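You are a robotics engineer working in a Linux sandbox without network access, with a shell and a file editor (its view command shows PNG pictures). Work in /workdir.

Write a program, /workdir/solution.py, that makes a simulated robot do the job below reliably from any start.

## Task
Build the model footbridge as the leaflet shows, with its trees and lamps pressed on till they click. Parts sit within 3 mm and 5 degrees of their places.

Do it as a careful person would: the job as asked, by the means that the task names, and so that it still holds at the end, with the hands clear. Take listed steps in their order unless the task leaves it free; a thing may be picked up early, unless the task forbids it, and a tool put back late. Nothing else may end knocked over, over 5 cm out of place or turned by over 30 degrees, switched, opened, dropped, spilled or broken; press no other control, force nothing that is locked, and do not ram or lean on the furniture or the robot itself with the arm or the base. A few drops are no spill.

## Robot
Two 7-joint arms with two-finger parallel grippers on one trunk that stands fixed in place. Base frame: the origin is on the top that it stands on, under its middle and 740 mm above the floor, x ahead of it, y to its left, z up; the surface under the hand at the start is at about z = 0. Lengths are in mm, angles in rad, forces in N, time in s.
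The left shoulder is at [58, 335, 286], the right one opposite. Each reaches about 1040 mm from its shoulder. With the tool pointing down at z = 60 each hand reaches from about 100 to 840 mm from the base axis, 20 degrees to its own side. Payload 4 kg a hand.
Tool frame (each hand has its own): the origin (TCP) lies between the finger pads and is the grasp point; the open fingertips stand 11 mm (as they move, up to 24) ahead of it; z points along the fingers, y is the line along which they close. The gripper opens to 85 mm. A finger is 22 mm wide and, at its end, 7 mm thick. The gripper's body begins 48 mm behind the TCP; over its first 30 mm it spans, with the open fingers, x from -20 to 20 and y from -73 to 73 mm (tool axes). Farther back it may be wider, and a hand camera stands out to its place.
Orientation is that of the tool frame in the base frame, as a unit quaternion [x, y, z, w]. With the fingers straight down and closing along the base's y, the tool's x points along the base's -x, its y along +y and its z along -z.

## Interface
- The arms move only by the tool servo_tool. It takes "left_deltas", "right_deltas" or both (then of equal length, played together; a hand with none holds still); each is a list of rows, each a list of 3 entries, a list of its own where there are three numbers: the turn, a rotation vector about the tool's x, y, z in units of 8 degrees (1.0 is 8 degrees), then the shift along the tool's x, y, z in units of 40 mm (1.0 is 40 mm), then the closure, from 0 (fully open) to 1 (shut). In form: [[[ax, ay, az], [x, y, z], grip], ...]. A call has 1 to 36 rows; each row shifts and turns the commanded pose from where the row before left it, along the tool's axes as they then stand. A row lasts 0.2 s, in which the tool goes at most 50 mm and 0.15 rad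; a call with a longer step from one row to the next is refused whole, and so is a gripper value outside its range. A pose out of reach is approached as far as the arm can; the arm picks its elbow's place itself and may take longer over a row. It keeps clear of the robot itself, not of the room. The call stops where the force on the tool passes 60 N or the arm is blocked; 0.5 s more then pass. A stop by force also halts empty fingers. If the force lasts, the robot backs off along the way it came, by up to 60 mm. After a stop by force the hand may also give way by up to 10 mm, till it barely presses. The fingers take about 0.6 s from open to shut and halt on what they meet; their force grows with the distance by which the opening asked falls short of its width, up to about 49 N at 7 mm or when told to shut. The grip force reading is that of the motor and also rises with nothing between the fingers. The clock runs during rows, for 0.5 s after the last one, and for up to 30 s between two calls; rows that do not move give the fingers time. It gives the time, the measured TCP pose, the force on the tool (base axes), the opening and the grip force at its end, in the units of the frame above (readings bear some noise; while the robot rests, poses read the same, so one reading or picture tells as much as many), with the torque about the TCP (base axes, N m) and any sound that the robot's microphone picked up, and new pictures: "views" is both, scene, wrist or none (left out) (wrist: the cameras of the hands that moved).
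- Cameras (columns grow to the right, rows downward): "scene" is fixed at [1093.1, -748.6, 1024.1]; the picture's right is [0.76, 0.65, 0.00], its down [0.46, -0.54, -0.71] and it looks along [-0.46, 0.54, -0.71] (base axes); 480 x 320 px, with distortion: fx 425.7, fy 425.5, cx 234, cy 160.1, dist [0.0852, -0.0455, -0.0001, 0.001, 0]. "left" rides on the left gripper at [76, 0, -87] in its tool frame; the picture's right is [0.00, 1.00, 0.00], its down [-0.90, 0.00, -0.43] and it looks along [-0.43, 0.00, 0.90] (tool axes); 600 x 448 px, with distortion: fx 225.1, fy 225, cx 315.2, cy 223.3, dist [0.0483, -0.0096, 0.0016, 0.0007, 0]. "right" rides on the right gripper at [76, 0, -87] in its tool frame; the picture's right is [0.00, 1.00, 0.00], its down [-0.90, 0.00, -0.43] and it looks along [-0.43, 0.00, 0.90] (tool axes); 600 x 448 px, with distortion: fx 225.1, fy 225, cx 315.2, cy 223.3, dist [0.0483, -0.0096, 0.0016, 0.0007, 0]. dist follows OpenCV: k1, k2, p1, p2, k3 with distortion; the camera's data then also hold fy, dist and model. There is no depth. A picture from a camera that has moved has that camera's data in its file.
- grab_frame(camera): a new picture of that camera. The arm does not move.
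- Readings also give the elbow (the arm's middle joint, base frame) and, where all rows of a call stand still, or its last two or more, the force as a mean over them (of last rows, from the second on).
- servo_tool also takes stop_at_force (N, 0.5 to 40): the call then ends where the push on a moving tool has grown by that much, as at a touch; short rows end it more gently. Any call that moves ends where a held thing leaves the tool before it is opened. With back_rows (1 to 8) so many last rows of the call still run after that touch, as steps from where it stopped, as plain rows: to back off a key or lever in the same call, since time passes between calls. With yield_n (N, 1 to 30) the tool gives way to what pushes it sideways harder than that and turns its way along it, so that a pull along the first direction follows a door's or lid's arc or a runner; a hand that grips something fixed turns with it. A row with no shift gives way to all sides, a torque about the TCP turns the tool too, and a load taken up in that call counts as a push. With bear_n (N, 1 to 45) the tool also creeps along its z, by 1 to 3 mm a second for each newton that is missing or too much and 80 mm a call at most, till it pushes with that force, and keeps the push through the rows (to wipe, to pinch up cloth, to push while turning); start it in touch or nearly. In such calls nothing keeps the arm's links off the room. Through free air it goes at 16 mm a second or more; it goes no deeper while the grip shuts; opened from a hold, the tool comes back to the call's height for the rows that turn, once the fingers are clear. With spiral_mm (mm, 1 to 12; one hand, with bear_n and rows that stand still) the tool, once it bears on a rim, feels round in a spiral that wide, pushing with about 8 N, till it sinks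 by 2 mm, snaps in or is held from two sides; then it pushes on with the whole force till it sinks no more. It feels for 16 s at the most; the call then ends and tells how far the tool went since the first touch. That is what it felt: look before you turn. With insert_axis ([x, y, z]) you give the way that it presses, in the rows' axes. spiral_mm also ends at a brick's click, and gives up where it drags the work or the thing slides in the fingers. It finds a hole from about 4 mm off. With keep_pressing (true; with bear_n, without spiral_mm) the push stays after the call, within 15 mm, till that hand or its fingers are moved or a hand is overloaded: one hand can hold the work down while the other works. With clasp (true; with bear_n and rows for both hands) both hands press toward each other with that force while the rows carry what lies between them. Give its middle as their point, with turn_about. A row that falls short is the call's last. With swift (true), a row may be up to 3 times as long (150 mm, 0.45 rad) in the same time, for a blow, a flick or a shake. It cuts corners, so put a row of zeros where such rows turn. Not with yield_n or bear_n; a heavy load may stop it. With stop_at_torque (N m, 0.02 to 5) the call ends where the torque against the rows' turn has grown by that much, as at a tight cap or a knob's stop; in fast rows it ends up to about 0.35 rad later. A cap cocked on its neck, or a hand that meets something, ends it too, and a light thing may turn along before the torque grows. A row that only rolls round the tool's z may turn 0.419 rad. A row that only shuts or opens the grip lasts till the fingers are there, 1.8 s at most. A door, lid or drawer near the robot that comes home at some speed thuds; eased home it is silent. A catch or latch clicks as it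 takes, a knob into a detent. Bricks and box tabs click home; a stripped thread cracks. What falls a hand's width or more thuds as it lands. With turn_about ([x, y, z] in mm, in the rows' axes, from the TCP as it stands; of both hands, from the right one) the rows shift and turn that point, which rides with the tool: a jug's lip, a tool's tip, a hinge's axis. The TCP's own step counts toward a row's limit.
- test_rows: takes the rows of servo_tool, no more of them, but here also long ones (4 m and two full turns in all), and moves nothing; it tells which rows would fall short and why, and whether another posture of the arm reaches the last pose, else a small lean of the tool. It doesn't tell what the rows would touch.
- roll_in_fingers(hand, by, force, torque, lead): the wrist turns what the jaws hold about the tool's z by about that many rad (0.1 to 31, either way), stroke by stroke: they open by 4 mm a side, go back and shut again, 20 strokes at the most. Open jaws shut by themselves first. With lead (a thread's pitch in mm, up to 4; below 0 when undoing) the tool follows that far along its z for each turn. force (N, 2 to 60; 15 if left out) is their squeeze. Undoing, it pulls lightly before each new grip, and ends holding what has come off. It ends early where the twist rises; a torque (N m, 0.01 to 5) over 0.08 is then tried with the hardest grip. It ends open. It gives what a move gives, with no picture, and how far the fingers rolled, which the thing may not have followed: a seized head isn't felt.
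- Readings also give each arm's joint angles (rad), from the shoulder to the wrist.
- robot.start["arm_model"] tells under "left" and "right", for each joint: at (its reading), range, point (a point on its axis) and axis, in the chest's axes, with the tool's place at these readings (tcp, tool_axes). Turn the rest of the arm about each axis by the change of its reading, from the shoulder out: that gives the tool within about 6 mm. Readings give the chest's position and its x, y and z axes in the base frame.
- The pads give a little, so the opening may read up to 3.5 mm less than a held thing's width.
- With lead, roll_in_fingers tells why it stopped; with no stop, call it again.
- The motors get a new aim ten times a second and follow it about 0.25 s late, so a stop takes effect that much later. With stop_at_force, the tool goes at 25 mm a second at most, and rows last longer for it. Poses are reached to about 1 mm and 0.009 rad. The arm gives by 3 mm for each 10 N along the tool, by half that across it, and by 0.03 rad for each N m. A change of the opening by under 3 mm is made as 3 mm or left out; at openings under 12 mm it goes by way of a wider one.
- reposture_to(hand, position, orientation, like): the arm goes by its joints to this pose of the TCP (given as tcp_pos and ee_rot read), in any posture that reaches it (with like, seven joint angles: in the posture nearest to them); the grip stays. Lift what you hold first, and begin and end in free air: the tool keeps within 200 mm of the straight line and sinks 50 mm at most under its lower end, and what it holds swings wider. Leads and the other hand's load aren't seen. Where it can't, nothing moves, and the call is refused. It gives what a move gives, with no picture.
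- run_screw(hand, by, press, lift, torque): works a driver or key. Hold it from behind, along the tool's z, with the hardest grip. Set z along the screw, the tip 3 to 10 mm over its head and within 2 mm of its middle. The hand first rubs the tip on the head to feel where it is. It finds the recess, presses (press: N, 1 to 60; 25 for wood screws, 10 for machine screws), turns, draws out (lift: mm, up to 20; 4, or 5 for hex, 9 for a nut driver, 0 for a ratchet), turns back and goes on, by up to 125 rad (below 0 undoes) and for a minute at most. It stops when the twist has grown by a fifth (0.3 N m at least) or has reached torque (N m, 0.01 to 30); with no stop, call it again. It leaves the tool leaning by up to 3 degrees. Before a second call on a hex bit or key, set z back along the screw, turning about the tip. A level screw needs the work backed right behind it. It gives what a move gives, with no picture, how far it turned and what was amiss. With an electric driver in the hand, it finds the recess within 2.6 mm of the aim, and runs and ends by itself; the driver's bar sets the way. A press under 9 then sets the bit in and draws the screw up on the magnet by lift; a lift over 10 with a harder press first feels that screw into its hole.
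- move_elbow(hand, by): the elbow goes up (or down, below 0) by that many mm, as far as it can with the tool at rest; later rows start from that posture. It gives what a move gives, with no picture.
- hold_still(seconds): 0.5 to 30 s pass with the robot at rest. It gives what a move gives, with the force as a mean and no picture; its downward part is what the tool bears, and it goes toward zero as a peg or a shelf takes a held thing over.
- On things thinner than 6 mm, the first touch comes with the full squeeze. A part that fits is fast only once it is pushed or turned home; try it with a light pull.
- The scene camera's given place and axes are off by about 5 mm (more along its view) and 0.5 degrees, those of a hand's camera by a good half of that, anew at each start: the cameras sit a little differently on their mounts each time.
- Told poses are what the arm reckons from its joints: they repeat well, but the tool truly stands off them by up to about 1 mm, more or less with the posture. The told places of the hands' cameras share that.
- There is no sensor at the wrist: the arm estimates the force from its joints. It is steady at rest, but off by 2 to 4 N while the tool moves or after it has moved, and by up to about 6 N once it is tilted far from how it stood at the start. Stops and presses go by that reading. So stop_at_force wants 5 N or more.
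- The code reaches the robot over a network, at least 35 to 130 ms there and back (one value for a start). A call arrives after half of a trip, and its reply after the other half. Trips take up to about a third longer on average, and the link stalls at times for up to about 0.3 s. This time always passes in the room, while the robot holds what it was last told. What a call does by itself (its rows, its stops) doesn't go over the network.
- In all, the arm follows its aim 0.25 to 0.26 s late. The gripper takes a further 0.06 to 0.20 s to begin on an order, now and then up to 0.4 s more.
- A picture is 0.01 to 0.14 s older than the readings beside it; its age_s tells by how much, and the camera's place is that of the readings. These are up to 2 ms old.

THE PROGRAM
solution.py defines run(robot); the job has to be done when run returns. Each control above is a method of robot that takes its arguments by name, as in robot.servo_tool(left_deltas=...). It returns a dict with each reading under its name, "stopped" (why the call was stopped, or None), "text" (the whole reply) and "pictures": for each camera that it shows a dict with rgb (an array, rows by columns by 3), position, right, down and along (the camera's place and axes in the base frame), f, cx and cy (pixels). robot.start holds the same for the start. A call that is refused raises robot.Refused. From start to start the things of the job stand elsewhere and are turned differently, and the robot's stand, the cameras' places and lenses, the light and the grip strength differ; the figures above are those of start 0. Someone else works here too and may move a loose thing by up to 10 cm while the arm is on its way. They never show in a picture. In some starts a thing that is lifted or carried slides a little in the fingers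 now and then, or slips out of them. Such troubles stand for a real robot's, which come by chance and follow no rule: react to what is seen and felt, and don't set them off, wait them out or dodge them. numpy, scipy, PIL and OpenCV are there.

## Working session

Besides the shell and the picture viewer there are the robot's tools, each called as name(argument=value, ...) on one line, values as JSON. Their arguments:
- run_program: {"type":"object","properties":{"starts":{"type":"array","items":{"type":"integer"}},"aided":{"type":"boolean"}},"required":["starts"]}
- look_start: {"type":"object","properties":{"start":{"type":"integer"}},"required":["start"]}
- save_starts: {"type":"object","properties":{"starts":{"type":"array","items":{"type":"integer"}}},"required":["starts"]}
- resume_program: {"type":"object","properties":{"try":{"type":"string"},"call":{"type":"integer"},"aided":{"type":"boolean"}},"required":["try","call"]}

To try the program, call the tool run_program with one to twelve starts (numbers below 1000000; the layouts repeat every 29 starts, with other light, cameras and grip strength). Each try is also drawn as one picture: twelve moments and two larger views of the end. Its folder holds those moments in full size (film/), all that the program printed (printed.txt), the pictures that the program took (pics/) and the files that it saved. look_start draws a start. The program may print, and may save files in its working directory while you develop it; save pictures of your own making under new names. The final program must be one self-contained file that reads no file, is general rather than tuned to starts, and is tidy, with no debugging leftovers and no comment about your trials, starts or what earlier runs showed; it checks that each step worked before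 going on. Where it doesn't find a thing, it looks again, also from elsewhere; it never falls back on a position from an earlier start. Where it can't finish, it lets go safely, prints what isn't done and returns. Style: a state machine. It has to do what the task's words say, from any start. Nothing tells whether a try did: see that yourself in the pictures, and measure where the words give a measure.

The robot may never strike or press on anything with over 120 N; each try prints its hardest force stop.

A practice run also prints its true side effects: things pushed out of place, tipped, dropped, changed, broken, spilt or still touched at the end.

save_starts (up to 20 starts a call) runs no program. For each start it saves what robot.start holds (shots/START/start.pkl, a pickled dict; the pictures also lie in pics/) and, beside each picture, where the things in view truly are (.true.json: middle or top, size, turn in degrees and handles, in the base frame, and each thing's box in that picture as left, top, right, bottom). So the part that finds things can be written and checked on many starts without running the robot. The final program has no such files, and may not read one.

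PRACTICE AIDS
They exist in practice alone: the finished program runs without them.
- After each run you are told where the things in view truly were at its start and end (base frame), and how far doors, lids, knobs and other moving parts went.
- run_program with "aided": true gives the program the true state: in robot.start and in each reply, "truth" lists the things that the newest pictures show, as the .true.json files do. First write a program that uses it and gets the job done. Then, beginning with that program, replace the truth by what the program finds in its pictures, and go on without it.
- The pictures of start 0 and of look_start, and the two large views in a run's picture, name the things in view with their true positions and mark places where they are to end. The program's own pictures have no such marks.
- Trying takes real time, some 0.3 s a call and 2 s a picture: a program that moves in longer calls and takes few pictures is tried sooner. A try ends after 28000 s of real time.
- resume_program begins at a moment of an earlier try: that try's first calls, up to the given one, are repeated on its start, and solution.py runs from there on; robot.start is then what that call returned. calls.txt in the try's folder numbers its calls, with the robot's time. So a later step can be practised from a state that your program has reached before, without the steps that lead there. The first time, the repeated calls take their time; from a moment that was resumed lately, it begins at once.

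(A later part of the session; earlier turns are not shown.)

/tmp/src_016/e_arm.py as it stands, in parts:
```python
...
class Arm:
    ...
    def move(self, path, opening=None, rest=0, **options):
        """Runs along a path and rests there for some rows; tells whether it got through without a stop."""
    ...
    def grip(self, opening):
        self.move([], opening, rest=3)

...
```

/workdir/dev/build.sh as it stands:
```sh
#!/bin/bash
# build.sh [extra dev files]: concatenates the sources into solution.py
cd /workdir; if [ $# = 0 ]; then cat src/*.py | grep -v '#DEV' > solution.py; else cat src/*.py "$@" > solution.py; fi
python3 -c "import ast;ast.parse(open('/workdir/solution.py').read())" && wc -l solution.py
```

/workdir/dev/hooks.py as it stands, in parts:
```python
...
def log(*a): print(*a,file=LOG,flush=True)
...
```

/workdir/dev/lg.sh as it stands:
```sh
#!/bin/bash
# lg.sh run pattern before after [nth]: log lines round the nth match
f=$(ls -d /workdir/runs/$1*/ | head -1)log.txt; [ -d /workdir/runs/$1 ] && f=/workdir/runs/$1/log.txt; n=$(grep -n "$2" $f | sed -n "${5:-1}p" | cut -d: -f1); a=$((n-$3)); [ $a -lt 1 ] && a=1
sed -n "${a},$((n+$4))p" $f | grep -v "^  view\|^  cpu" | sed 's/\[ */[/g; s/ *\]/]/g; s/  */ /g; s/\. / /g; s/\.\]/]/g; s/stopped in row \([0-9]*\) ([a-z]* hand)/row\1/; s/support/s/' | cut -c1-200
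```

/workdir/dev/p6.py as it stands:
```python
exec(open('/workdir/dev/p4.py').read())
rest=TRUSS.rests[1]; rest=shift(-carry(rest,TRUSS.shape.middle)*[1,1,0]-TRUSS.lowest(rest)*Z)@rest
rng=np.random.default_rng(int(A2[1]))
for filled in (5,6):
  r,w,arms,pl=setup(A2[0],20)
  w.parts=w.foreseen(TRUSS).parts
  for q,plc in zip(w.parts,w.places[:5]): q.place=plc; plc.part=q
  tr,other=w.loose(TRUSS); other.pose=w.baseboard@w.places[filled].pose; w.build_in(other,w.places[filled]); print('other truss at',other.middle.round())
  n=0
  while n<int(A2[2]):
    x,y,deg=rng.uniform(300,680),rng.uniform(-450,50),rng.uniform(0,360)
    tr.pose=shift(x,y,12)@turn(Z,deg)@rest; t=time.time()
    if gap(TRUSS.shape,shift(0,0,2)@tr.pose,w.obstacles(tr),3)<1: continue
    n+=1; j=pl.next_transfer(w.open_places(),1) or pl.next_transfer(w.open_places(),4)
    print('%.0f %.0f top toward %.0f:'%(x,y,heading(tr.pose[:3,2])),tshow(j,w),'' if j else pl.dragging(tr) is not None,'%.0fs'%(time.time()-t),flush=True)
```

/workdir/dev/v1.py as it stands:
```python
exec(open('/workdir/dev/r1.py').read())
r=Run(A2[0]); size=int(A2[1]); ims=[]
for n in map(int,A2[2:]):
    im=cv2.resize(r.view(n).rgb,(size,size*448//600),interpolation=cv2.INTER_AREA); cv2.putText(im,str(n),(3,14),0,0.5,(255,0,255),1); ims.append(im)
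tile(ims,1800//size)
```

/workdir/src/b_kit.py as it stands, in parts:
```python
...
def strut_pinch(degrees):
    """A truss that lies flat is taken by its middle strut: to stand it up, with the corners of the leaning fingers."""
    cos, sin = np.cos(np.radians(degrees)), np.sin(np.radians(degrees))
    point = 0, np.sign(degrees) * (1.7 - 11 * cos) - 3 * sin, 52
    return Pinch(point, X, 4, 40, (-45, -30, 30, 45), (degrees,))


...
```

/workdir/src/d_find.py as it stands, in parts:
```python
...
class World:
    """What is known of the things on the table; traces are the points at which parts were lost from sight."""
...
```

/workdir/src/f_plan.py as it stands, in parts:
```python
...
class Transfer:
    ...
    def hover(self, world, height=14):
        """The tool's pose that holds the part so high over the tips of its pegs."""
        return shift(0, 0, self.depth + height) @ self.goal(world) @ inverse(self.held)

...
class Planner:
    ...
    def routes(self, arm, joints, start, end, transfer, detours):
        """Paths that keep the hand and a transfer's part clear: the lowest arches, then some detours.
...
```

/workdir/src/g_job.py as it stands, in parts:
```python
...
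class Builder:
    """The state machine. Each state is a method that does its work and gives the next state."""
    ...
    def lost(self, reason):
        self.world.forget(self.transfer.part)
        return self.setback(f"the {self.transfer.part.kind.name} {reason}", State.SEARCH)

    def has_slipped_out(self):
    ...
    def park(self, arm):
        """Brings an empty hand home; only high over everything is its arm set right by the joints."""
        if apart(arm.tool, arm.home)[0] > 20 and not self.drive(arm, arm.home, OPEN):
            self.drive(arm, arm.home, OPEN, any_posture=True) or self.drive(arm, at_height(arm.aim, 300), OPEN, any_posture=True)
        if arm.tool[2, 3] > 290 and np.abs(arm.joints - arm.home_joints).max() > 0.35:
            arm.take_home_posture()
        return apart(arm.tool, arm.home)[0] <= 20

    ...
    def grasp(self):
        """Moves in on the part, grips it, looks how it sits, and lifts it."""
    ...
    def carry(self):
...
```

```bash
cd /workdir && sed -i 's/(1.7 - 11 \* cos)/(1.55 - 11 * cos)/' src/b_kit.py; python3 dev/p6.py 016_start57 1 10 | cut -c1-200
```

```text
other truss at [428. -68. 111.]
665 -88 top toward 105: truss [665. -88.  15.] right [655.44 -40.98  15.01] e[ 90.     0.   -30.66] cost 107 width 4 open 14/12 lean 0/0 tcp [ 0. 23. 52.]  5s
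614 -7 top toward 148: truss [614.  -7.  15.] right [656.    19.02  15.01] e[ 90.     0.   -30.66] cost 107 width 4 open 14/12 lean 0/0 tcp [ 0. 23. 52.]  4s
630 -134 top toward -158: truss [ 630. -134.   15.] right [655.01 -85.98  15.02] e[ 90.     0.   -30.66] cost 104 width 4 open 14/12 lean 0/0 tcp [ 0. 23. 52.]  4s
669 -63 top toward -165: truss [669. -63.  15.] right [655.58 -25.98  15.01] e[ 90.     0.   -30.66] cost 106 width 4 open 14/12 lean 0/0 tcp [ 0. 23. 52.]  4s
644 -442 top toward 19: truss [ 644. -442.   15.] right [ 670.02 -146.77   15.02] e[ 90.     0.   -60.66] cost 121 width 4 open 14/12 lean 0/0 tcp [ 0. 23. 52.]  5s
627 -84 top toward 127: truss [627. -84.  15.] right [655.44 -40.98  15.01] e[ 90.     0.   -30.66] cost 105 width 4 open 14/12 lean 0/0 tcp [ 0. 23. 52.]  5s
663 -52 top toward 152: truss [663. -52.  15.] right [655.58 -25.98  15.01] e[ 90.     0.   -30.66] cost 106 width 4 open 14/12 lean 0/0 tcp [ 0. 23. 52.]  5s
666 -73 top toward 32: truss [666. -73.  15.] right [655.44 -40.98  15.01] e[ 90.     0.   -30.66] cost 107 width 4 open 14/12 lean 0/0 tcp [ 0. 23. 52.]  5s
652 -139 top toward -48: truss [ 652. -139.   15.] right [655.01 -85.98  15.02] e[ 90.     0.   -30.66] cost 106 width 4 open 14/12 lean 0/0 tcp [ 0. 23. 52.]  4s
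309 -417 top toward -103: truss [ 309. -417.   15.] right seat cost 165 width 4 open 14/12 lean 60/30 tcp [ 0. 19. 68.]  3s
other truss at [472. -69. 111.]
667 -221 top toward -149: truss [ 667. -221.   15.] right seat cost 182 width 4 open 14/12 lean 60/30 tcp [ 0. 20. 71.]  3s
660 -126 top toward 121: truss [ 660. -126.   15.] left seat cost 185 width 4 open 14/12 lean 60/30 tcp [ 0. 20. 71.]  3s
325 -424 top toward -14: truss [ 325. -424.   15.] right seat cost 180 width 4 open 14/12 lean 60/30 tcp [ 0. 20. 71.]  3s
647 -192 top toward 19: truss [ 647. -192.   15.] right [ 653.74 -204.84   15.02] e[  90.      0.   -150.66] cost 111 width 4 open 14/12 lean 0/0 tcp [ 0. 23. 52.]  4s
659 -44 top toward -97: truss [659. -44.  15.] right seat cost 183 width 4 open 14/12 lean 60/30 tcp [ 0. 20. 71.]  3s
675 -247 top toward 18: truss [ 675. -247.   15.] right [ 653.74 -204.84   15.02] e[  90.      0.   -150.66] cost 115 width 4 open 14/12 lean 0/0 tcp [ 0. 23. 52.]  5s
571 32 top toward -175: truss [571.  32.  15.] right [671.08 -24.42  15.01] e[  90.      0.   -120.66] cost 113 width 4 open 14/12 lean 0/0 tcp [ 0. 23. 52.]  4s
638 3 top toward -125: truss [638.   3.  15.] right seat cost 197 width 4 open 14/12 lean 45/45 tcp [ 0. 23. 67.]  3s
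308 -368 top toward 22: truss [ 308. -368.   15.] right seat cost 165 width 4 open 14/12 lean 60/30 tcp [ 0. 19. 68.]  3s
653 -13 top toward -41: truss [653. -13.  15.] right [656.    19.02  15.01] e[ 90.     0.   -30.66] cost 111 width 4 open 14/12 lean 0/0 tcp [ 0. 23. 52.]  4s
```

```bash
cd /workdir && cat > dev/x_drop.py <<'E'

# ---- stress test: lets parts fall on their way, and skips steps
DROPS=dict(DROPS); RNG=[None]
def open_places(self):
    return next(filter(None,([p for p in self.steps[i] if p.part is None] for i in STEPS)),[])
World.open_places=open_places
old_carry=Builder.carry
def carry_(self):
    j=self.transfer; k=j.part.kind.name
    if RNG[0] is None: RNG[0]=np.random.default_rng(int(abs(self.arms[0].mount.error[0,3])*1e5))
    if j.place and DROPS.get(k,0)>0 and RNG[0].random()<CHANCE:
        DROPS[k]-=1; arm=j.arm
        for o in self.arms:
            if o is not arm: self.park(o)
        path=next(self.planner.routes(arm,arm.joints,arm.aim,j.hover(self.world),j,400),None)
        if path:
            n=RNG[0].integers(1,len(path)+1); arm.move(path[:n]); arm.grip(j.grasp.width+14); arm.grip(0)
            log('  DROPPED',k,n,len(path),carry(arm.tool@j.held,j.part.kind.shape.middle)); print('dropped',k,carry(arm.tool@j.held,j.part.kind.shape.middle).round())
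            if self.has_slipped_out(): return self.lost('slipped out')
    return old_carry(self)
Builder.carry=carry_
E
echo "
DROPS={'truss':1}; CHANCE=0.7; STEPS=(0,1,3)" > /tmp/cfg.py; dev/build.sh dev/hooks.py /tmp/cfg.py dev/x_drop.py
```

```text
2376 solution.py
```

run_program(starts=[1,2,3,8,10,17])

```text
start 1: the program ran to its end; ended at 468 s after 257 calls; force stops 0; side effects: none; picture: runs/017_start1/film.png
truly, at the start (base frame, mm): bridge baseboard middle [405.0, -120.0, 25.0], turned 90.0 degrees; bridge deck middle [564.0, -92.0, 20.0], turned -89.0 degrees; bridge pier middle [464.0, 152.0, 36.0], turned -78.0 degrees; bridge stair middle [550.0, 320.0, 26.0], turned -68.0 degrees; bridge truss middle [455.0, -430.0, 55.0], turned -180.0 degrees; bridge pier middle [496.0, 242.0, 36.0], turned 2.0 degrees; bridge stair middle [347.0, 230.0, 38.0], turned 107.0 degrees; bridge truss middle [455.0, -485.0, 55.0], turned -180.0 degrees; cross beam middle [600.0, -345.0, 17.0], turned -178.0 degrees; cross beam middle [500.0, -236.0, 17.0], turned 6.0 degrees; cross beam middle [346.0, -376.0, 17.0], turned -42.0 degrees; model street lamp middle [575.0, 55.0, 54.0], turned 90.0 degrees; model tree middle [419.0, 212.0, 27.0], turned -138.0 degrees; model street lamp middle [575.0, 110.0, 54.0], turned 90.0 degrees; model tree middle [414.0, 409.0, 15.0], turned 106.0 degrees; bridge leaflet middle [177.0, -40.0, 133.0], turned 91.0 degrees
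truly, at the end (base frame, mm): bridge baseboard middle [405.0, -120.0, 25.0], turned 90.0 degrees; bridge deck middle [405.0, -120.0, 72.0], turned -90.0 degrees; bridge pier middle [405.0, -15.0, 52.0], turned -90.0 degrees; bridge stair middle [550.0, 320.0, 26.0], turned -68.0 degrees; bridge truss middle [427.0, -120.0, 111.0], turned 90.0 degrees; bridge pier middle [405.0, -225.0, 52.0], turned -90.0 degrees; bridge stair middle [347.0, 230.0, 38.0], turned 107.0 degrees; bridge truss middle [383.0, -120.0, 111.0], turned -90.0 degrees; cross beam middle [600.0, -345.0, 17.0], turned -178.0 degrees; cross beam middle [500.0, -236.0, 17.0], turned 6.0 degrees; cross beam middle [347.0, -371.0, 17.0], turned -46.0 degrees; model street lamp middle [575.0, 55.0, 54.0], turned 90.0 degrees; model tree middle [417.0, 214.0, 27.0], turned 133.0 degrees; model street lamp middle [575.0, 110.0, 54.0], turned 90.0 degrees; model tree middle [414.0, 409.0, 15.0], turned 106.0 degrees; orange t-shirt middle [130.0, -594.0, 39.0], its own corners (two of the hem, then the upper outer ends) [[135.0, -513.0, 6.0], [153.0, -589.0, 5.0], [32.0, -610.0, 5.0], [203.0, -533.0, 7.0]], the middle of its top edge [78.0, -686.0, 6.0], 17% lying open
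Setback: the deck isn't where it was
dropped truss [ 450. -411.  148.]
Setback: the truss slipped out
Setback: the truss isn't where it was
  return _methods._mean(a, axis=axis, dtype=dtype,
  ret = ret.dtype.type(ret / rcount)
Not in place: stair, stair, cross beam, cross beam, cross beam, tree, tree, lamp, lamp
views 67 calls 130 cpu 103

start 2: the program ran to its end; ended at 836 s after 374 calls; force stops 0; side effects: none; picture: runs/017_start2/film.png
truly, at the start (base frame, mm): bridge baseboard middle [455.0, -70.0, 25.0], turned 90.0 degrees; bridge deck middle [580.0, -142.0, 20.0], turned 94.0 degrees; bridge pier middle [510.0, 201.0, 36.0], turned -130.0 degrees; bridge stair middle [452.0, 267.0, 38.0], turned -11.0 degrees; bridge truss middle [505.0, -380.0, 55.0], turned -180.0 degrees; bridge pier middle [563.0, 283.0, 36.0], turned 56.0 degrees; bridge stair middle [681.0, 288.0, 38.0], turned -103.0 degrees; bridge truss middle [505.0, -435.0, 55.0], turned -180.0 degrees; cross beam middle [481.0, -317.0, 17.0], turned -75.0 degrees; cross beam middle [669.0, -358.0, 17.0], turned -154.0 degrees; cross beam middle [672.0, -193.0, 17.0], turned -164.0 degrees; model street lamp middle [625.0, 105.0, 54.0], turned 90.0 degrees; model tree middle [377.0, 326.0, 27.0], turned 81.0 degrees; model street lamp middle [625.0, 160.0, 54.0], turned 90.0 degrees; model tree middle [371.0, 182.0, 27.0], turned 104.0 degrees; bridge project board middle [525.0, -70.0, 11.0], turned 90.0 degrees
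truly, at the end (base frame, mm): bridge baseboard middle [455.0, -70.0, 25.0], turned 90.0 degrees; bridge deck middle [565.0, -137.0, 20.0], turned 93.0 degrees; bridge pier middle [455.0, -175.0, 52.0], turned -90.0 degrees; bridge stair middle [452.0, 267.0, 38.0], turned -11.0 degrees; bridge truss middle [505.0, -380.0, 55.0], turned -180.0 degrees; bridge pier middle [455.0, 35.0, 52.0], turned -90.0 degrees; bridge stair middle [681.0, 288.0, 38.0], turned -103.0 degrees; bridge truss middle [505.0, -435.0, 55.0], turned -180.0 degrees; cross beam middle [481.0, -317.0, 17.0], turned -75.0 degrees; cross beam middle [669.0, -358.0, 17.0], turned -154.0 degrees; cross beam middle [672.0, -193.0, 17.0], turned -164.0 degrees; model street lamp middle [625.0, 105.0, 54.0], turned 90.0 degrees; model tree middle [374.0, 327.0, 27.0], turned 170.0 degrees; model street lamp middle [625.0, 160.0, 54.0], turned 90.0 degrees; model tree middle [369.0, 181.0, 27.0], turned -166.0 degrees; orange t-shirt middle [180.0, -544.0, 39.0], its own corners (two of the hem, then the upper outer ends) [[185.0, -463.0, 6.0], [203.0, -539.0, 5.0], [82.0, -560.0, 5.0], [253.0, -483.0, 7.0]], the middle of its top edge [127.0, -636.0, 6.0], 17% lying open
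Setback: the pier isn't where it was
Setback: the pier stood on a rim
Setback: the deck slipped out
Setback: no deck is to be had
Setback: no deck is to be had
Setback: no deck is to be had
Setback: no deck is to be had
Setback: no deck is to be had
Setback: no deck is to be had
Setback: no deck is to be had
Setback: no deck is to be had
Setback: no deck is to be had
Setback: no deck is to be had
Setback: no deck is to be had
Setback: no deck is to be had
Setback: no deck is to be had
Not in place: deck, stair, stair, truss, truss, cross beam, cross beam, cross beam, tree, tree, lamp, lamp
views 90 calls 177 cpu 272

start 3: the program ran to its end; ended at 1092 s after 538 calls; force stops 0; side effects: none; picture: runs/017_start3/film.png
truly, at the start (base frame, mm): bridge baseboard middle [455.0, -70.0, 25.0], turned 90.0 degrees; bridge deck middle [610.0, -70.0, 20.0], turned 90.0 degrees; bridge pier middle [493.0, 209.0, 36.0], turned -77.0 degrees; bridge stair middle [399.0, 333.0, 38.0], turned -54.0 degrees; bridge truss middle [505.0, -380.0, 55.0], turned -180.0 degrees; bridge pier middle [482.0, 286.0, 36.0], turned -168.0 degrees; bridge stair middle [465.0, 366.0, 26.0], turned -84.0 degrees; bridge truss middle [505.0, -435.0, 55.0], turned -180.0 degrees; cross beam middle [550.0, -190.0, 17.0], turned 4.0 degrees; cross beam middle [679.0, -314.0, 17.0], turned 60.0 degrees; cross beam middle [599.0, -300.0, 17.0], turned -96.0 degrees; model street lamp middle [625.0, 105.0, 54.0], turned 90.0 degrees; model tree middle [657.0, 314.0, 27.0], turned 147.0 degrees; model street lamp middle [625.0, 160.0, 54.0], turned 90.0 degrees; model tree middle [371.0, 260.0, 27.0], turned 96.0 degrees; bridge project board middle [525.0, -70.0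, 11.0], turned 90.0 degrees
truly, at the end (base frame, mm): bridge baseboard middle [455.0, -70.0, 25.0], turned 90.0 degrees; bridge deck middle [455.0, -70.0, 72.0], turned 90.0 degrees; bridge pier middle [456.0, 36.0, 52.0], turned -90.0 degrees; bridge stair middle [399.0, 333.0, 38.0], turned -54.0 degrees; bridge truss middle [432.0, -69.0, 111.0], turned -90.0 degrees; bridge pier middle [455.0, -175.0, 52.0], turned 90.0 degrees; bridge stair middle [465.0, 366.0, 26.0], turned -84.0 degrees; bridge truss middle [515.0, -70.0, 42.0], turned 90.0 degrees; cross beam middle [550.0, -190.0, 17.0], turned 4.0 degrees; cross beam middle [679.0, -314.0, 17.0], turned 60.0 degrees; cross beam middle [599.0, -300.0, 17.0], turned -96.0 degrees; model street lamp middle [625.0, 105.0, 54.0], turned 90.0 degrees; model tree middle [657.0, 314.0, 27.0], turned 147.0 degrees; model street lamp middle [625.0, 160.0, 54.0], turned 90.0 degrees; model tree middle [371.0, 260.0, 27.0], turned 96.0 degrees; orange t-shirt middle [180.0, -544.0, 39.0], its own corners (two of the hem, then the upper outer ends) [[185.0, -463.0, 6.0], [203.0, -539.0, 5.0], [82.0, -560.0, 5.0], [253.0, -483.0, 7.0]], the middle of its top edge [127.0, -636.0, 6.0], 17% lying open
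dropped truss [ 476. -279.  163.]
Setback: the truss slipped out
Setback: the truss slid in the fingers
Setback: the truss didn't stay
Setback: no truss is to be had
Setback: the truss isn't where it was
Setback: no truss is to be had
Setback: no truss is to be had
Setback: no truss is to be had
Setback: no truss is to be had
Setback: no truss is to be had
Setback: no truss is to be had
Not in place: stair, stair, truss, cross beam, cross beam, cross beam, tree, tree, lamp, lamp
views 153 calls 231 cpu 321

start 8: the program ran to its end; ended at 399 s after 222 calls; force stops 0; side effects: none; picture: runs/017_start8/film.png
truly, at the start (base frame, mm): bridge baseboard middle [455.0, -120.0, 25.0], turned 90.0 degrees; bridge deck middle [610.0, -120.0, 20.0], turned 90.0 degrees; bridge pier middle [511.0, 159.0, 36.0], turned -43.0 degrees; bridge stair middle [344.0, 269.0, 26.0], turned 86.0 degrees; bridge truss middle [505.0, -430.0, 55.0], turned 180.0 degrees; bridge pier middle [508.0, 248.0, 36.0], turned 63.0 degrees; bridge stair middle [658.0, 291.0, 35.0], turned 125.0 degrees; bridge truss middle [505.0, -485.0, 55.0], turned 180.0 degrees; cross beam middle [376.0, -347.0, 17.0], turned -101.0 degrees; cross beam middle [568.0, -352.0, 17.0], turned 146.0 degrees; cross beam middle [643.0, -385.0, 17.0], turned -44.0 degrees; model street lamp middle [625.0, 55.0, 54.0], turned 90.0 degrees; model tree middle [498.0, 373.0, 15.0], turned 29.0 degrees; model street lamp middle [625.0, 110.0, 54.0], turned 90.0 degrees; model tree middle [571.0, 306.0, 20.0], turned 154.0 degrees; bridge project board middle [525.0, -120.0, 11.0], turned 90.0 degrees
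truly, at the end (base frame, mm): bridge baseboard middle [455.0, -120.0, 25.0], turned 90.0 degrees; bridge deck middle [456.0, -120.0, 72.0], turned 90.0 degrees; bridge pier middle [456.0, -225.0, 52.0], turned -90.0 degrees; bridge stair middle [344.0, 269.0, 26.0], turned 86.0 degrees; bridge truss middle [434.0, -119.0, 111.0], turned -90.0 degrees; bridge pier middle [456.0, -15.0, 52.0], turned 90.0 degrees; bridge stair middle [658.0, 291.0, 35.0], turned 125.0 degrees; bridge truss middle [478.0, -119.0, 111.0], turned -90.0 degrees; cross beam middle [376.0, -347.0, 17.0], turned -101.0 degrees; cross beam middle [568.0, -352.0, 17.0], turned 146.0 degrees; cross beam middle [643.0, -385.0, 17.0], turned -44.0 degrees; model street lamp middle [625.0, 55.0, 54.0], turned 90.0 degrees; model tree middle [498.0, 373.0, 15.0], turned 29.0 degrees; model street lamp middle [625.0, 110.0, 54.0], turned 90.0 degrees; model tree middle [572.0, 307.0, 20.0], turned 151.0 degrees; orange t-shirt middle [180.0, -594.0, 39.0], its own corners (two of the hem, then the upper outer ends) [[185.0, -513.0, 6.0], [203.0, -589.0, 5.0], [82.0, -610.0, 5.0], [253.0, -533.0, 7.0]], the middle of its top edge [127.0, -686.0, 6.0], 17% lying open
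dropped truss [ 504. -486.  112.]
Setback: the truss slipped out
  return _methods._mean(a, axis=axis, dtype=dtype,
  ret = ret.dtype.type(ret / rcount)
Not in place: stair, stair, cross beam, cross beam, cross beam, tree, tree, lamp, lamp
views 57 calls 115 cpu 84

start 10: the program ran to its end; ended at 543 s after 305 calls; force stops 0; side effects: none; picture: runs/017_start10/film.png
truly, at the start (base frame, mm): bridge baseboard middle [455.0, -70.0, 25.0], turned 90.0 degrees; bridge deck middle [617.0, -131.0, 20.0], turned 104.0 degrees; bridge pier middle [577.0, 270.0, 36.0], turned -80.0 degrees; bridge stair middle [341.0, 246.0, 33.0], turned -162.0 degrees; bridge truss middle [505.0, -380.0, 55.0], turned -180.0 degrees; bridge pier middle [492.0, 266.0, 36.0], turned -13.0 degrees; bridge stair middle [604.0, 361.0, 26.0], turned -28.0 degrees; bridge truss middle [505.0, -435.0, 55.0], turned -180.0 degrees; cross beam middle [423.0, -343.0, 17.0], turned 63.0 degrees; cross beam middle [615.0, -289.0, 17.0], turned 110.0 degrees; cross beam middle [674.0, -347.0, 17.0], turned -107.0 degrees; model street lamp middle [625.0, 105.0, 54.0], turned 90.0 degrees; model tree middle [344.0, 187.0, 22.0], turned 118.0 degrees; model street lamp middle [625.0, 160.0, 54.0], turned 90.0 degrees; model tree middle [682.0, 360.0, 15.0], turned -159.0 degrees; bridge project board middle [525.0, -70.0, 11.0], turned 90.0 degrees
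truly, at the end (base frame, mm): bridge baseboard middle [455.0, -70.0, 25.0], turned 90.0 degrees; bridge deck middle [455.0, -70.0, 72.0], turned 90.0 degrees; bridge pier middle [455.0, 35.0, 52.0], turned -90.0 degrees; bridge stair middle [341.0, 246.0, 33.0], turned -162.0 degrees; bridge truss middle [432.0, -70.0, 111.0], turned -90.0 degrees; bridge pier middle [455.0, -175.0, 52.0], turned -90.0 degrees; bridge stair middle [604.0, 361.0, 26.0], turned -28.0 degrees; bridge truss middle [477.0, -70.0, 111.0], turned -90.0 degrees; cross beam middle [423.0, -343.0, 17.0], turned 63.0 degrees; cross beam middle [615.0, -289.0, 17.0], turned 110.0 degrees; cross beam middle [674.0, -347.0, 17.0], turned -107.0 degrees; model street lamp middle [625.0, 105.0, 54.0], turned 90.0 degrees; model tree middle [344.0, 187.0, 22.0], turned 118.0 degrees; model street lamp middle [625.0, 160.0, 54.0], turned 90.0 degrees; model tree middle [682.0, 360.0, 15.0], turned -159.0 degrees; orange t-shirt middle [180.0, -544.0, 39.0], its own corners (two of the hem, then the upper outer ends) [[185.0, -463.0, 6.0], [203.0, -539.0, 5.0], [82.0, -560.0, 5.0], [253.0, -483.0, 7.0]], the middle of its top edge [128.0, -636.0, 6.0], 17% lying open
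Setback: the pier isn't where it was
Setback: the pier slid in the fingers
Setback: the deck slipped out
dropped truss [ 473. -267.  164.]
Setback: the truss slipped out
Setback: the truss slipped out
  return _methods._mean(a, axis=axis, dtype=dtype,
  ret = ret.dtype.type(ret / rcount)
Not in place: stair, stair, cross beam, cross beam, cross beam, tree, tree, lamp, lamp
views 78 calls 158 cpu 119

start 17: the program ran to its end; ended at 404 s after 221 calls; force stops 0; side effects: none; picture: runs/017_start17/film.png
truly, at the start (base frame, mm): bridge baseboard middle [459.0, -164.0, 25.0], turned 90.0 degrees; bridge deck middle [614.0, -165.0, 20.0], turned 90.0 degrees; bridge pier middle [529.0, 101.0, 36.0], turned 90.0 degrees; bridge stair middle [545.0, 277.0, 17.0], turned -4.0 degrees; bridge truss middle [508.0, -474.0, 55.0], turned 180.0 degrees; bridge pier middle [555.0, 162.0, 36.0], turned -173.0 degrees; bridge stair middle [416.0, 223.0, 38.0], turned -60.0 degrees; bridge truss middle [508.0, -529.0, 55.0], turned 180.0 degrees; cross beam middle [670.0, -460.0, 17.0], turned 178.0 degrees; cross beam middle [572.0, -327.0, 17.0], turned 116.0 degrees; cross beam middle [608.0, -425.0, 17.0], turned 90.0 degrees; model street lamp middle [629.0, 10.0, 54.0], turned 90.0 degrees; model tree middle [447.0, 136.0, 27.0], turned 62.0 degrees; model street lamp middle [629.0, 65.0, 54.0], turned 90.0 degrees; model tree middle [345.0, 99.0, 18.0], turned -160.0 degrees; bridge project board middle [529.0, -164.0, 11.0], turned 90.0 degrees
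truly, at the end (base frame, mm): bridge baseboard middle [459.0, -164.0, 25.0], turned 90.0 degrees; bridge deck middle [459.0, -164.0, 72.0], turned 90.0 degrees; bridge pier middle [459.0, -270.0, 52.0], turned 90.0 degrees; bridge stair middle [545.0, 277.0, 17.0], turned -4.0 degrees; bridge truss middle [437.0, -164.0, 111.0], turned -90.0 degrees; bridge pier middle [459.0, -60.0, 52.0], turned 90.0 degrees; bridge stair middle [416.0, 223.0, 38.0], turned -60.0 degrees; bridge truss middle [482.0, -164.0, 111.0], turned -90.0 degrees; cross beam middle [670.0, -460.0, 17.0], turned 178.0 degrees; cross beam middle [572.0, -327.0, 17.0], turned 116.0 degrees; cross beam middle [608.0, -425.0, 17.0], turned 90.0 degrees; model street lamp middle [629.0, 10.0, 54.0], turned 90.0 degrees; model tree middle [445.0, 138.0, 27.0], turned 139.0 degrees; model street lamp middle [629.0, 65.0, 54.0], turned 90.0 degrees; model tree middle [345.0, 99.0, 18.0], turned -163.0 degrees; orange t-shirt middle [180.0, -644.0, 39.0], its own corners (two of the hem, then the upper outer ends) [[185.0, -563.0, 6.0], [203.0, -639.0, 5.0], [82.0, -660.0, 5.0], [253.0, -583.0, 7.0]], the middle of its top edge [128.0, -736.0, 6.0], 17% lying open
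dropped truss [ 488. -390.  148.]
Setback: the truss slipped out
  return _methods._mean(a, axis=axis, dtype=dtype,
  ret = ret.dtype.type(ret / rcount)
Not in place: stair, stair, cross beam, cross beam, cross beam, tree, tree, lamp, lamp
views 57 calls 114 cpu 128
```

```bash
cd /workdir && for s in 1 8 10 17 3; do echo "== $s"; sed -n '/DROPPED/,$p' runs/017_start$s/log.txt | grep "plan\b\|plan!\|SETBACK\|part truss\|DRAG\|hold: \|g4[0-9]" | grep -v "off \[" | sed 's/\[ */[/g; s/  */ /g' | cut -c1-170 | awk '/^ t/{c++; if(c>1) next} !/^ t/{c=0} {print}' | head -24; done
```

```text
== 1
 SETBACK the truss slipped out
 part truss [455.3 -484.9 54.7] [-0. 0. 180.] 0.66 c0.86
 part truss [434.5 -441.9 33.4] [76.7 0.4 -7.5] 0.67 c0.98
 plan truss [455. -485. 55.] right place 5 cost 7 width 6 open 24/14 lean 0/0 cam -0/90 tcp in part [0. 0. 79.44]
 t304.3 r tcp[455.8 -484.7 91.7] w5.7 g40 F[2. 0. -0.] 
 hold: from planned [-0.14 0.26 0.21] r[0.17 0.1 0.11] support 0.79
 t306.0 r tcp[455.9 -485.7 112.5] w5.7 g40 F[2. 1. -2.] 
 hold: from planned [-0.14 0.19 0.1 ] r[0.03 0.07 0.01] support 0.72
 plan truss [435. -442. 33.] right place 6 cost 149 width 4 open 14/12 lean 47/30 cam -98/180 tcp in part [0. 18.67 67.92]
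 SETBACK the truss isn't where it was
 part truss [432.8 -443.4 25.1] [89.4 0.5 1.8] 0.65 c0.98
 plan truss [433. -443. 25.] right place 6 cost 163 width 4 open 14/12 lean 59/30 cam 92/-0 tcp in part [0. 18.67 67.92]
 hold: from planned [0.44 0.16 1.06] r[-0.07 -0.44 0.1 ] support 0.64
 hold: from planned [0.31 0.29 1.07] r[0.02 -0.41 0.15] support 0.58
== 8
 SETBACK the truss slipped out
 part truss [504.3 -485. 54.7] [-0. -0. 179.8] 0.66 c0.85
 plan truss [504. -485. 55.] right place 6 cost 8 width 6 open 24/14 lean 0/0 cam -0/90 tcp in part [0. 0. 79.44]
 hold: from planned [-0.2 0.29 0.45] r[0.29 0.17 -0.02] support 0.80
 hold: from planned [-0.33 0.32 0.45] r[0.44 0.23 -0.08] support 0.69
== 10
 SETBACK the truss slipped out
 part truss [505.9 -379.5 54.6] [-0. -0. 0.1] 0.68 c0.79
 part truss [508.1 -289.3 35.7] [93.1 -6.3 57. ] 0.68 c0.98
 plan truss [506. -380. 55.] right place 5 cost 8 width 6 open 24/14 lean 0/0 cam -180/-90 tcp in part [0. 0. 79.44]
 hold: from planned [0.54 0.03 0.25] r[-0.87 0.11 -0.15] support 0.77
 SETBACK the truss slipped out
 part truss [508.1 -289.3 35.7] [93.1 -6.3 57. ] 0.68 c0.98
 part truss [505.5 -420.6 24.2] [90.3 -0. -0.4] 0.64 c0.98
 plan truss [505. -421. 24.] right place 5 cost 180 width 4 open 14/12 lean 60/30 cam 90/180 tcp in part [0. 20.17 70.52]
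 hold: from planned [-0.12 0.15 0.18] r[-0.04 -0.45 -0.12] support 0.69
 hold: from planned [-0.12 0.23 0.19] r[0.02 -0.52 -0.03] support 0.62
 plan truss [508. -289. 36.] right place [659.8 -100.7 15.1] e[90. 0. -29.9] cost 116 width 4 open 14/12 lean 7/0 cam 147/60 tcp in part [0. 22.83 52. ]
 hold: from planned [0.25 0.18 -0.06] r[-0.02 0.26 -0.12] support 0.67
 plan truss [639. -137. 15.] right place 6 cost 185 width 4 open 14/12 lean 60/30 cam 60/-0 tcp in part [0. 20.17 70.52]
 hold: from planned [0.52 0.19 -0.49] r[0.02 -0.71 -0.23] support 0.74
 hold: from planned [0.43 0.14 -0.51] r[0. -0.54 -0.23] support 0.62
== 17
 SETBACK the truss slipped out
 part truss [508.1 -529.8 54.7] [-0. 0. 179.9] 0.58 c0.82
 part truss [488. -389.7 54.7] [0. -0. -155.7] 0.52 c0.93
 plan truss [488. -390. 55.] right place 5 cost 7 width 6 open 24/14 lean 0/0 cam 24/90 tcp in part [0. 0. 79.44]
 hold: from planned [-0.48 0.29 0.23] r[0.34 0.53 -0.08] support 0.76
 hold: from planned [-0.54 0.34 0.27] r[0.4 0.57 -0.14] support 0.47
 plan truss [508. -530. 55.] right place 6 cost 8 width 6 open 24/14 lean 0/0 cam -0/90 tcp in part [0. 0. 79.44]
 hold: from planned [0.09 0.21 -0.01] r[0.18 0.06 0.05] support 0.74
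 hold: from planned [0.02 0.31 0.04] r[0.22 0.07 0.01] support 0.69
== 3
 SETBACK the truss slipped out
 part truss [505.2 -379.7 54.7] [-0. -0. 180.] 0.57 c0.75
 part truss [482.8 -269.2 36.6] [74.8 5.1 -139.4] 0.63 c0.99
 plan truss [505. -380. 55.] right place 5 cost 8 width 6 open 24/14 lean 0/0 cam -0/90 tcp in part [0. 0. 79.44]
 t286.3 r tcp[505.2 -379.5 91.8] w5.6 g48 F[0. -0. 2.] 
 hold: from planned [0.02 0.22 0.12] r[-0.16 -0.21 -0.07] support 0.73
 t288.2 r tcp[505.2 -379.4 113.4] w5.6 g48 F[1. -0. 1.] 
 hold: from planned [0.03 0.13 -0.13] r[-0.23 -0.26 -0.11] support 0.51
 plan truss [483. -269. 37.] right place [659.5 -70.5 15.1] e[90. 0. -30.] cost 118 width 4 open 14/12 lean 16/0 cam -49/60 tcp in part [0. 22.83 52. ]
 t328.1 r tcp[478.8 -268.1 60.4] w4.0 g46 F[1. -1. 2.] 
 hold: from planned [0.71 0.21 -0.63] r[-0.15 -0.05 -0.12] support 0.60
 t330.0 r tcp[478.6 -267.7 81.5] w4.0 g46 F[1. -1. 1.] 
 plan truss [638. -107. 16.] right place 6 cost 185 width 4 open 14/12 lean 60/30 cam 60/-0 tcp in part [0. 20.17 70.52]
 t361.0 r tcp[624.2 -130.9 35.3] w4.0 g46 F[4. -1. 2.] 
 hold: from planned [0.29 0.21 -0.24] r[0.03 -0.77 -0.28] support 0.70
 t363.0 r tcp[624.3 -131.3 56.1] w4.0 g46 F[3. -1. 2.] 
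 hold: from planned [2.48 0.32 1.4 ] r[0.05 -8.15 -0.08] support 0.54
 SETBACK the truss slid in the fingers
 t374.3 r tcp[497.2 -69.8 149.2] w4.0 g46 F[1. -0. 1.] stopped in row 6 (right hand): touch 
 SETBACK the truss didn't stay
 SETBACK no truss is to be had
 part truss [514.1 -108.6 43.2] [45.1 -0.2 -90. ] 0.36 c0.55
 plan truss [514. -109. 43.] right place 6 cost 144 width 4 open 14/12 lean 15/30 cam 0/-0 tcp in part [0. 18.67 67.92]
 SETBACK the truss isn't where it was
```

```bash
cd /workdir && dev/lg.sh 017_start2 "deck slipped out" 14 75 | grep -v "part [^d]"; grep -n "DRAG" runs/017_start2/log.txt
```

```text
 settle: change 1.3 0.1 s 0.60 1422
GRASP
 t216.9 r tcp[580.1 -142.8 63.8] w76.4 g0 F[-0 2 1] 
 t219.0 r tcp[579.6 -142.4 32.7] w75.9 g0 F[-0 2 3] 
 t220.1 r tcp[579.7 -142.4 33.7] w61.2 g0 F[0 1 2] 
 t221.7 r tcp[580.1 -142.1 33.7] w56.8 g50 F[-1 2 2] 
 hold: from planned [-0.54 0.2 -0.04] r[0.01 0.12 -0.23] s 0.59
 t223.3 r tcp[579.8 -142.5 54.5] w56.8 g50 F[-2 1 -0] 
CARRY
 t225.0 r tcp[501.6 -98.3 126.8] w0.0 g39 F[-1 2 1] row5: the held thing left the tool {'heard': 'thud'}
 NO DRIVE right [455.2 -70.1 112.7] e[-179.7 0.2 -90.2] [0.86 0.68 0.62 1.61 -0.45 0.99 -1.65] {}
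 t226.9 r tcp[501.6 -98.2 127] w65.5 g0 F[-0 2 1] 
 FORGET deck [502 -98 112]
 SETBACK the deck slipped out
SEARCH
 t234.7 r tcp[501.9 -98.2 162.8] w85.1 g0 F[-1 2 1] 
 t235.7 r tcp[501.9 -98.2 162.9] w85.1 g0 F[-1 2 1] 
 t239.5 r tcp[501.7 -98.2 163.3] w85.1 g0 F[1 3 2] 
 t243.4 r tcp[501.8 -97.7 162.6] w85.1 g0 F[-1 1 0] 
 t247.2 r tcp[501.6 -97.9 163] w85.1 g0 F[-1 2 2] 
 part deck [564.4 -136.5 19.5] [-0 0 93.2] 0.57 c0.94
CHOOSE
 t261.0 r tcp[403.1 -515.6 331.2] w85.1 g0 F[-1 2 1] 
FREE
 DRAG ('right', '[564.4 -136.5 51.2] e[180 0 0]', array([25., 0., 0]))
 t269.6 r tcp[565.9 -135.4 72.5] w0.0 g41 F[0 2 3] 
 t272.6 r tcp[566.2 -135.5 50.6] w0.0 g41 F[-3 0 5] 
 t273.9 r tcp[565.5 -135.3 88.9] w0.0 g41 F[-2 1 0] 
 t275.6 r tcp[565.5 -135.4 88.7] w85.1 g0 F[-2 1 0] 
 FORGET deck [564 -137 19]
 SETBACK no deck is to be had
SEARCH
 t282.7 r tcp[494.8 -164.1 142] w85.1 g0 F[-1 2 4] 
 t290.7 r tcp[561.1 -138.1 160.9] w85.1 g0 F[-0 2 0] 
 t292.5 r tcp[564.7 -137 161.7] w85.1 g0 F[-1 1 1] 
 t296.4 r tcp[564.2 -136.6 161.2] w85.1 g0 F[-0 2 2] 
 t300.2 r tcp[564.4 -136 161.2] w85.1 g0 F[1 2 2] 
 part deck [564 -136.4 19.5] [-0 -0 -86.9] 0.58 c0.92
CHOOSE
 t314.4 r tcp[405.1 -515.8 330.4] w85.1 g0 F[-2 2 1] 
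 t317.4 r tcp[404.5 -515.2 329.8] w85.1 g0 F[-0 2 0] 
FREE
 FORGET deck [564 -136 19]
 SETBACK no deck is to be had
SEARCH
 t328.3 r tcp[495.6 -164.6 142.7] w85.1 g0 F[-1 0 2] 
 t333.2 r tcp[564 -135.7 162.1] w85.1 g0 F[-1 1 1] 
 t337.1 r tcp[564.4 -135.4 162.4] w85.1 g0 F[-1 2 3] 
 t340.9 r tcp[564.4 -135.4 162.5] w85.1 g0 F[-1 1 -0] 
231:  DRAG ('right', '[ 564.4 -136.5   51.2] e[180.   0.   0.]', array([25.,  0.,  0.]))
292:  DRAG ('right', '[ 564.3 -136.6   51.2] e[180.   0.   0.]', array([25.,  0.,  0.]))
353:  DRAG ('right', '[ 564.4 -136.7   51.2] e[180.   0.   0.]', array([25.,  0.,  0.]))
414:  DRAG ('right', '[ 564.1 -136.3   51.2] e[180.   0.   0.]', array([25.,  0.,  0.]))
478:  DRAG ('right', '[ 564.5 -136.4   51.2] e[180.   0.   0.]', array([25.,  0.,  0.]))
539:  DRAG ('right', '[ 564.5 -136.7   51.2] e[180.   0.   0.]', array([25.,  0.,  0.]))
601:  DRAG ('right', '[ 564.5 -136.5   51.2] e[180.   0.   0.]', array([25.,  0.,  0.]))
```

```bash
cd /workdir && awk '/truss didn.t stay/{f=1} f&&/^  view|^[A-Z]|part truss/' runs/017_start3/log.txt | tr '\n' ' ' | sed 's/  */ /g' | cut -c1-900; echo; python3 dev/s7.py 017_start3 truss 63-66 2>&1 | tail -22 | cut -c1-170
```

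```text
SEARCH view 53 right view 54 right view 55 right view 56 right CHOOSE FREE RESURVEY view 57 right view 58 right view 59 right view 60 right view 61 right view 62 right view 63 right view 64 right view 65 right view 66 left view 67 left view 68 left view 69 left view 70 left view 71 left view 72 left view 73 left part truss [ 514.1 -108.6 43.2] [ 45.1 -0.2 -90. ] 0.36 c0.55 CHOOSE APPROACH view 74 right SEARCH view 75 right view 76 right view 77 right view 78 right CHOOSE FREE RESURVEY view 79 right view 80 right view 81 right view 82 right view 83 right view 84 right view 85 right view 86 right view 87 left view 88 left view 89 left view 90 left view 91 left view 92 left view 93 left view 94 left view 95 left part truss [514.7 -70.2 40.8] [129.9 3. 89.4] 0.34 c0.83 CHOOSE FREE SEARCH view 96 right view 97 right view 98 right view 99 right CHOOSE FREE RESURVEY view 100 right view 101 righ

 guess [488. -76.  71.] [0. 0. 1.] -> [488. -77.  71.] [ 0. -0.  1.] s0.20 c0.61 m0.0 False overlaps [] 18
 guess [499. -74.   3.] [-1.   -0.02  0.  ] -> [498. -73.   3.] [-1.   -0.01  0.  ] s0.19 c0.44 m0.0 False overlaps [(15, np.float64(5.9))] 18
 guess [498. -46.   3.] [-1.   -0.02  0.  ] -> [497. -46.   3.] [-1.   -0.01  0.  ] s0.20 c0.49 m0.0 False overlaps [(15, np.float64(5.9))] 18
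 guess [498. -71.  15.] [-1.   -0.08  0.  ] -> [498. -71.  15.] [-1.   -0.07 -0.  ] s0.18 c0.57 m0.0 False overlaps [(8, np.float64(4.5)), (16, np.float64(4.1))] 18
 guess [496. -48.  15.] [-1.   -0.06  0.  ] -> [496. -48.  15.] [-1.   -0.06 -0.  ] s0.18 c0.57 m0.0 False overlaps [(8, np.float64(2.0)), (16, np.float64(4.1))] 18
 guess [495. -63.  31.] [-1.   -0.07  0.  ] -> [495. -63.  31.] [-1.   -0.07 -0.  ] s0.18 c0.55 m0.0 False overlaps [(2, np.float64(5.3))] 18
 guess [498. -47.  31.] [-1. -0.  0.] -> [498. -47.  31.] [-1.  0. -0.] s0.18 c0.53 m0.0 False overlaps [(2, np.float64(6.0))] 18
 guess [500. -73.  23.] [-0.98 -0.07  0.2 ] -> [499. -72.  22.] [-0.98 -0.07  0.18] s0.19 c0.61 m0.0 False overlaps [(8, np.float64(3.5)), (15, np.float64(1.8)), (16, np.
 guess [496. -60.  29.] [-1.    0.    0.04] -> [496. -60.  29.] [-1.   -0.    0.03] s0.18 c0.60 m0.0 False overlaps [(16, np.float64(6.9))] 18
 guess [506. -71.  35.] [-0.89  0.01  0.46] -> [506. -71.  34.] [-0.89  0.    0.45] s0.21 c0.57 m0.5 False overlaps [(15, np.float64(5.7)), (16, np.float64(6.3))] 18
 guess [499. -41.  26.] [-0.96 -0.01  0.27] -> [499. -41.  26.] [-0.97 -0.02  0.26] s0.19 c0.64 m0.0 False overlaps [(2, np.float64(7.5)), (15, np.float64(4.2)), (16, np.
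 guess [497. -54.  27.] [-0.98  0.07  0.17] -> [498. -54.  26.] [-0.99  0.08  0.1 ] s0.19 c0.56 m0.0 False overlaps [(15, np.float64(5.7)), (16, np.float64(6.9))] 18
 guess [506. -70.  32.] [-0.9  -0.04  0.44] -> [506. -71.  33.] [-0.91 -0.02  0.42] s0.22 c0.54 m1.2 False overlaps [(8, np.float64(2.7)), (16, np.float64(5.4))] 18
 guess [505. -77.  27.] [ 0.98  0.13 -0.13] -> [505. -77.  28.] [ 0.98  0.13 -0.12] s0.20 c0.36 m0.2 False overlaps [(2, np.float64(14.0)), (3, np.float64(2.0)), (16, np.
 guess [505. -69.  28.] [ 0.99  0.1  -0.09] -> [505. -69.  28.] [ 0.99  0.1  -0.1 ] s0.21 c0.59 m0.8 False overlaps [(2, np.float64(10.5)), (3, np.float64(1.0)), (16, np.
 guess [506. -64.  27.] [ 0.99  0.04 -0.13] -> [506. -63.  26.] [ 0.99  0.03 -0.11] s0.23 c0.54 m1.6 False overlaps [(2, np.float64(9.7)), (16, np.float64(6.9))] 18
 guess [504. -71.  28.] [ 0.99  0.07 -0.12] -> [504. -71.  27.] [ 0.99  0.06 -0.12] s0.23 c0.55 m2.0 False overlaps [(2, np.float64(11.1)), (16, np.float64(6.7))] 18
 guess [506. -71.  26.] [ 0.99  0.07 -0.12] -> [505. -71.  26.] [ 0.99  0.06 -0.11] s0.22 c0.55 m1.3 False overlaps [(2, np.float64(11.4)), (16, np.float64(6.9))] 18
 guess [504. -73.  27.] [ 0.99  0.08 -0.13] -> [504. -72.  27.] [ 0.99  0.07 -0.13] s0.22 c0.54 m1.4 False overlaps [(2, np.float64(10.8)), (3, np.float64(1.8)), (16, np.
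 guess [504. -71.  28.] [ 0.99  0.07 -0.12] -> [504. -71.  27.] [ 1.    0.05 -0.08] s0.24 c0.56 m2.1 False overlaps [(2, np.float64(12.0)), (16, np.float64(6.6))] 18
 guess [501. -72.  27.] [ 0.99  0.06 -0.13] -> [502. -72.  27.] [ 0.99  0.07 -0.11] s0.21 c0.49 m0.3 False overlaps [(2, np.float64(12.6)), (16, np.float64(7.0))] 18
found None
```

```bash
cd /workdir && python3 dev/s7.py 017_start3 truss 53-56 2>&1 | cut -c1-120 | sort -t s -k5 | tail -30;  python3 dev/v1.py 017_start3 450 53 54 55 56
```

```text
 guess [482. -66.  51.] [-0.94  0.06  0.33] -> [485. -65.  54.] [-0.88  0.08  0.47] s0.19 c0.76 m0.0 False overlaps [(0,
 guess [488. -56.  71.] [0. 0. 1.] -> [488. -56.  71.] [0. 0. 1.] s0.17 c0.69 m0.0 False overlaps [(0, np.float64(6.6)),
 guess [488. -57.  71.] [0. 0. 1.] -> [487. -57.  71.] [ 0. -0.  1.] s0.17 c0.60 m0.0 False overlaps [(0, np.float64(7.3
 guess [499. -52.  15.] [-0.99 -0.04 -0.16] -> [499. -51.  16.] [-0.99 -0.03 -0.11] s0.19 c0.67 m0.0 False overlaps [(15
 guess [499. -98.   9.] [-0.99  0.03 -0.15] -> [500. -99.   9.] [-0.97  0.03 -0.23] s0.19 c0.57 m0.0 False overlaps [(15
 guess [500. -66.  15.] [-0.99 -0.12 -0.11] -> [500. -66.  16.] [-0.99 -0.12 -0.07] s0.18 c0.66 m0.0 False overlaps [(15
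 guess [501. -36.  14.] [-0.99 -0.1  -0.06] -> [501. -36.  17.] [-1.   -0.08  0.01] s0.18 c0.61 m0.0 False overlaps [(15
 guess [502. -75.  11.] [-1.   -0.05  0.  ] -> [503. -76.  11.] [-1.   -0.05 -0.07] s0.20 c0.65 m0.0 False overlaps [(15
 guess [504. -46.   3.] [-1.   -0.08  0.  ] -> [504. -47.   3.] [-1.   -0.07  0.  ] s0.19 c0.57 m0.0 False overlaps [(15
 guess [505. -69.   3.] [-1.   -0.05  0.  ] -> [505. -69.   3.] [-1.   -0.06  0.  ] s0.18 c0.61 m0.0 False overlaps [(15
 guess [506. -45.  43.] [0. 0. 1.] -> [506. -45.  43.] [ 0. -0.  1.] s0.17 c0.50 m0.0 False overlaps [(15, np.float64(5.
 guess [511. -77.  43.] [0. 0. 1.] -> [511. -77.  43.] [-0. -0.  1.] s0.17 c0.42 m0.0 False overlaps [(15, np.float64(5.
 guess [511. -78.  43.] [0. 0. 1.] -> [511. -79.  43.] [ 0. -0.  1.] s0.18 c0.44 m0.0 False overlaps [(15, np.float64(5.
 guess [500. -40.  15.] [-0.99 -0.12  0.  ] -> [500. -39.  15.] [-0.99 -0.12 -0.  ] s0.17 c0.64 m0.0 False overlaps [(16
 guess [502. -68.  55.] [0. 0. 1.] -> [502. -67.  55.] [ 0. -0.  1.] s0.18 c0.52 m0.0 False overlaps [(16, np.float64(6.
 guess [503. -68.  55.] [0. 0. 1.] -> [502. -67.  55.] [ 0. -0.  1.] s0.18 c0.48 m0.0 False overlaps [(16, np.float64(6.
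 guess [493. -48.  31.] [-0.99 -0.12  0.  ] -> [493. -48.  31.] [-0.99 -0.1  -0.  ] s0.18 c0.56 m0.0 False overlaps [(2,
 guess [493. -66.  31.] [-0.99 -0.11  0.  ] -> [493. -67.  31.] [-0.99 -0.1   0.  ] s0.18 c0.68 m0.0 False overlaps [(2,
 guess [499. -50.  28.] [-0.95 -0.04  0.32] -> [498. -51.  27.] [-0.96 -0.04  0.29] s0.18 c0.66 m0.0 False overlaps [(2,
 guess [502. -69.  27.] [-0.95 -0.09  0.31] -> [501. -69.  28.] [-0.95 -0.09  0.29] s0.19 c0.68 m0.0 False overlaps [(2,
 guess [489. -72.  71.] [0. 0. 1.] -> [488. -71.  71.] [-0. -0.  1.] s0.18 c0.71 m0.0 False overlaps [(2, np.float64(1.3
 guess [498. -55.  55.] [0. 0. 1.] -> [497. -55.  55.] [ 0. -0.  1.] s0.18 c0.55 m0.0 False overlaps [(2, np.float64(2.4
 guess [500. -71.  31.] [-0.95 -0.16  0.27] -> [500. -71.  29.] [-0.95 -0.16  0.28] s0.18 c0.72 m0.0 False overlaps [(8,
 guess [501. -75.  15.] [-1.   -0.03  0.  ] -> [502. -75.  15.] [-1.   -0.02 -0.  ] s0.20 c0.65 m0.0 False overlaps [(8,
 guess [501. -95.  15.] [-1.    0.01  0.  ] -> [502. -95.  15.] [-1.    0.01  0.  ] s0.20 c0.63 m0.0 False overlaps [(8,
 guess [502. -96.  17.] [-1.   -0.02  0.01] -> [503. -96.  15.] [-1.   -0.01  0.  ] s0.20 c0.58 m0.2 False overlaps [(8,
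 guess [503. -56.  10.] [-1.   -0.    0.04] -> [504. -56.   9.] [-1.    0.   -0.08] s0.22 c0.51 m0.9 False overlaps [(8,
 guess [504. -75.  15.] [-1.   -0.08  0.  ] -> [504. -75.  15.] [-1.   -0.08 -0.  ] s0.19 c0.65 m0.0 False overlaps [(8,
 guess [504. -97.  14.] [-1.   -0.03 -0.02] -> [503. -97.  15.] [-1.   -0.01  0.  ] s0.21 c0.51 m0.4 False overlaps [(8,
 guess [499. -97.  15.] [-1.   -0.01  0.  ] -> [500. -97.  15.] [-1. -0.  0.] s0.18 c0.60 m0.0 False overlaps [(8, np.fl
```

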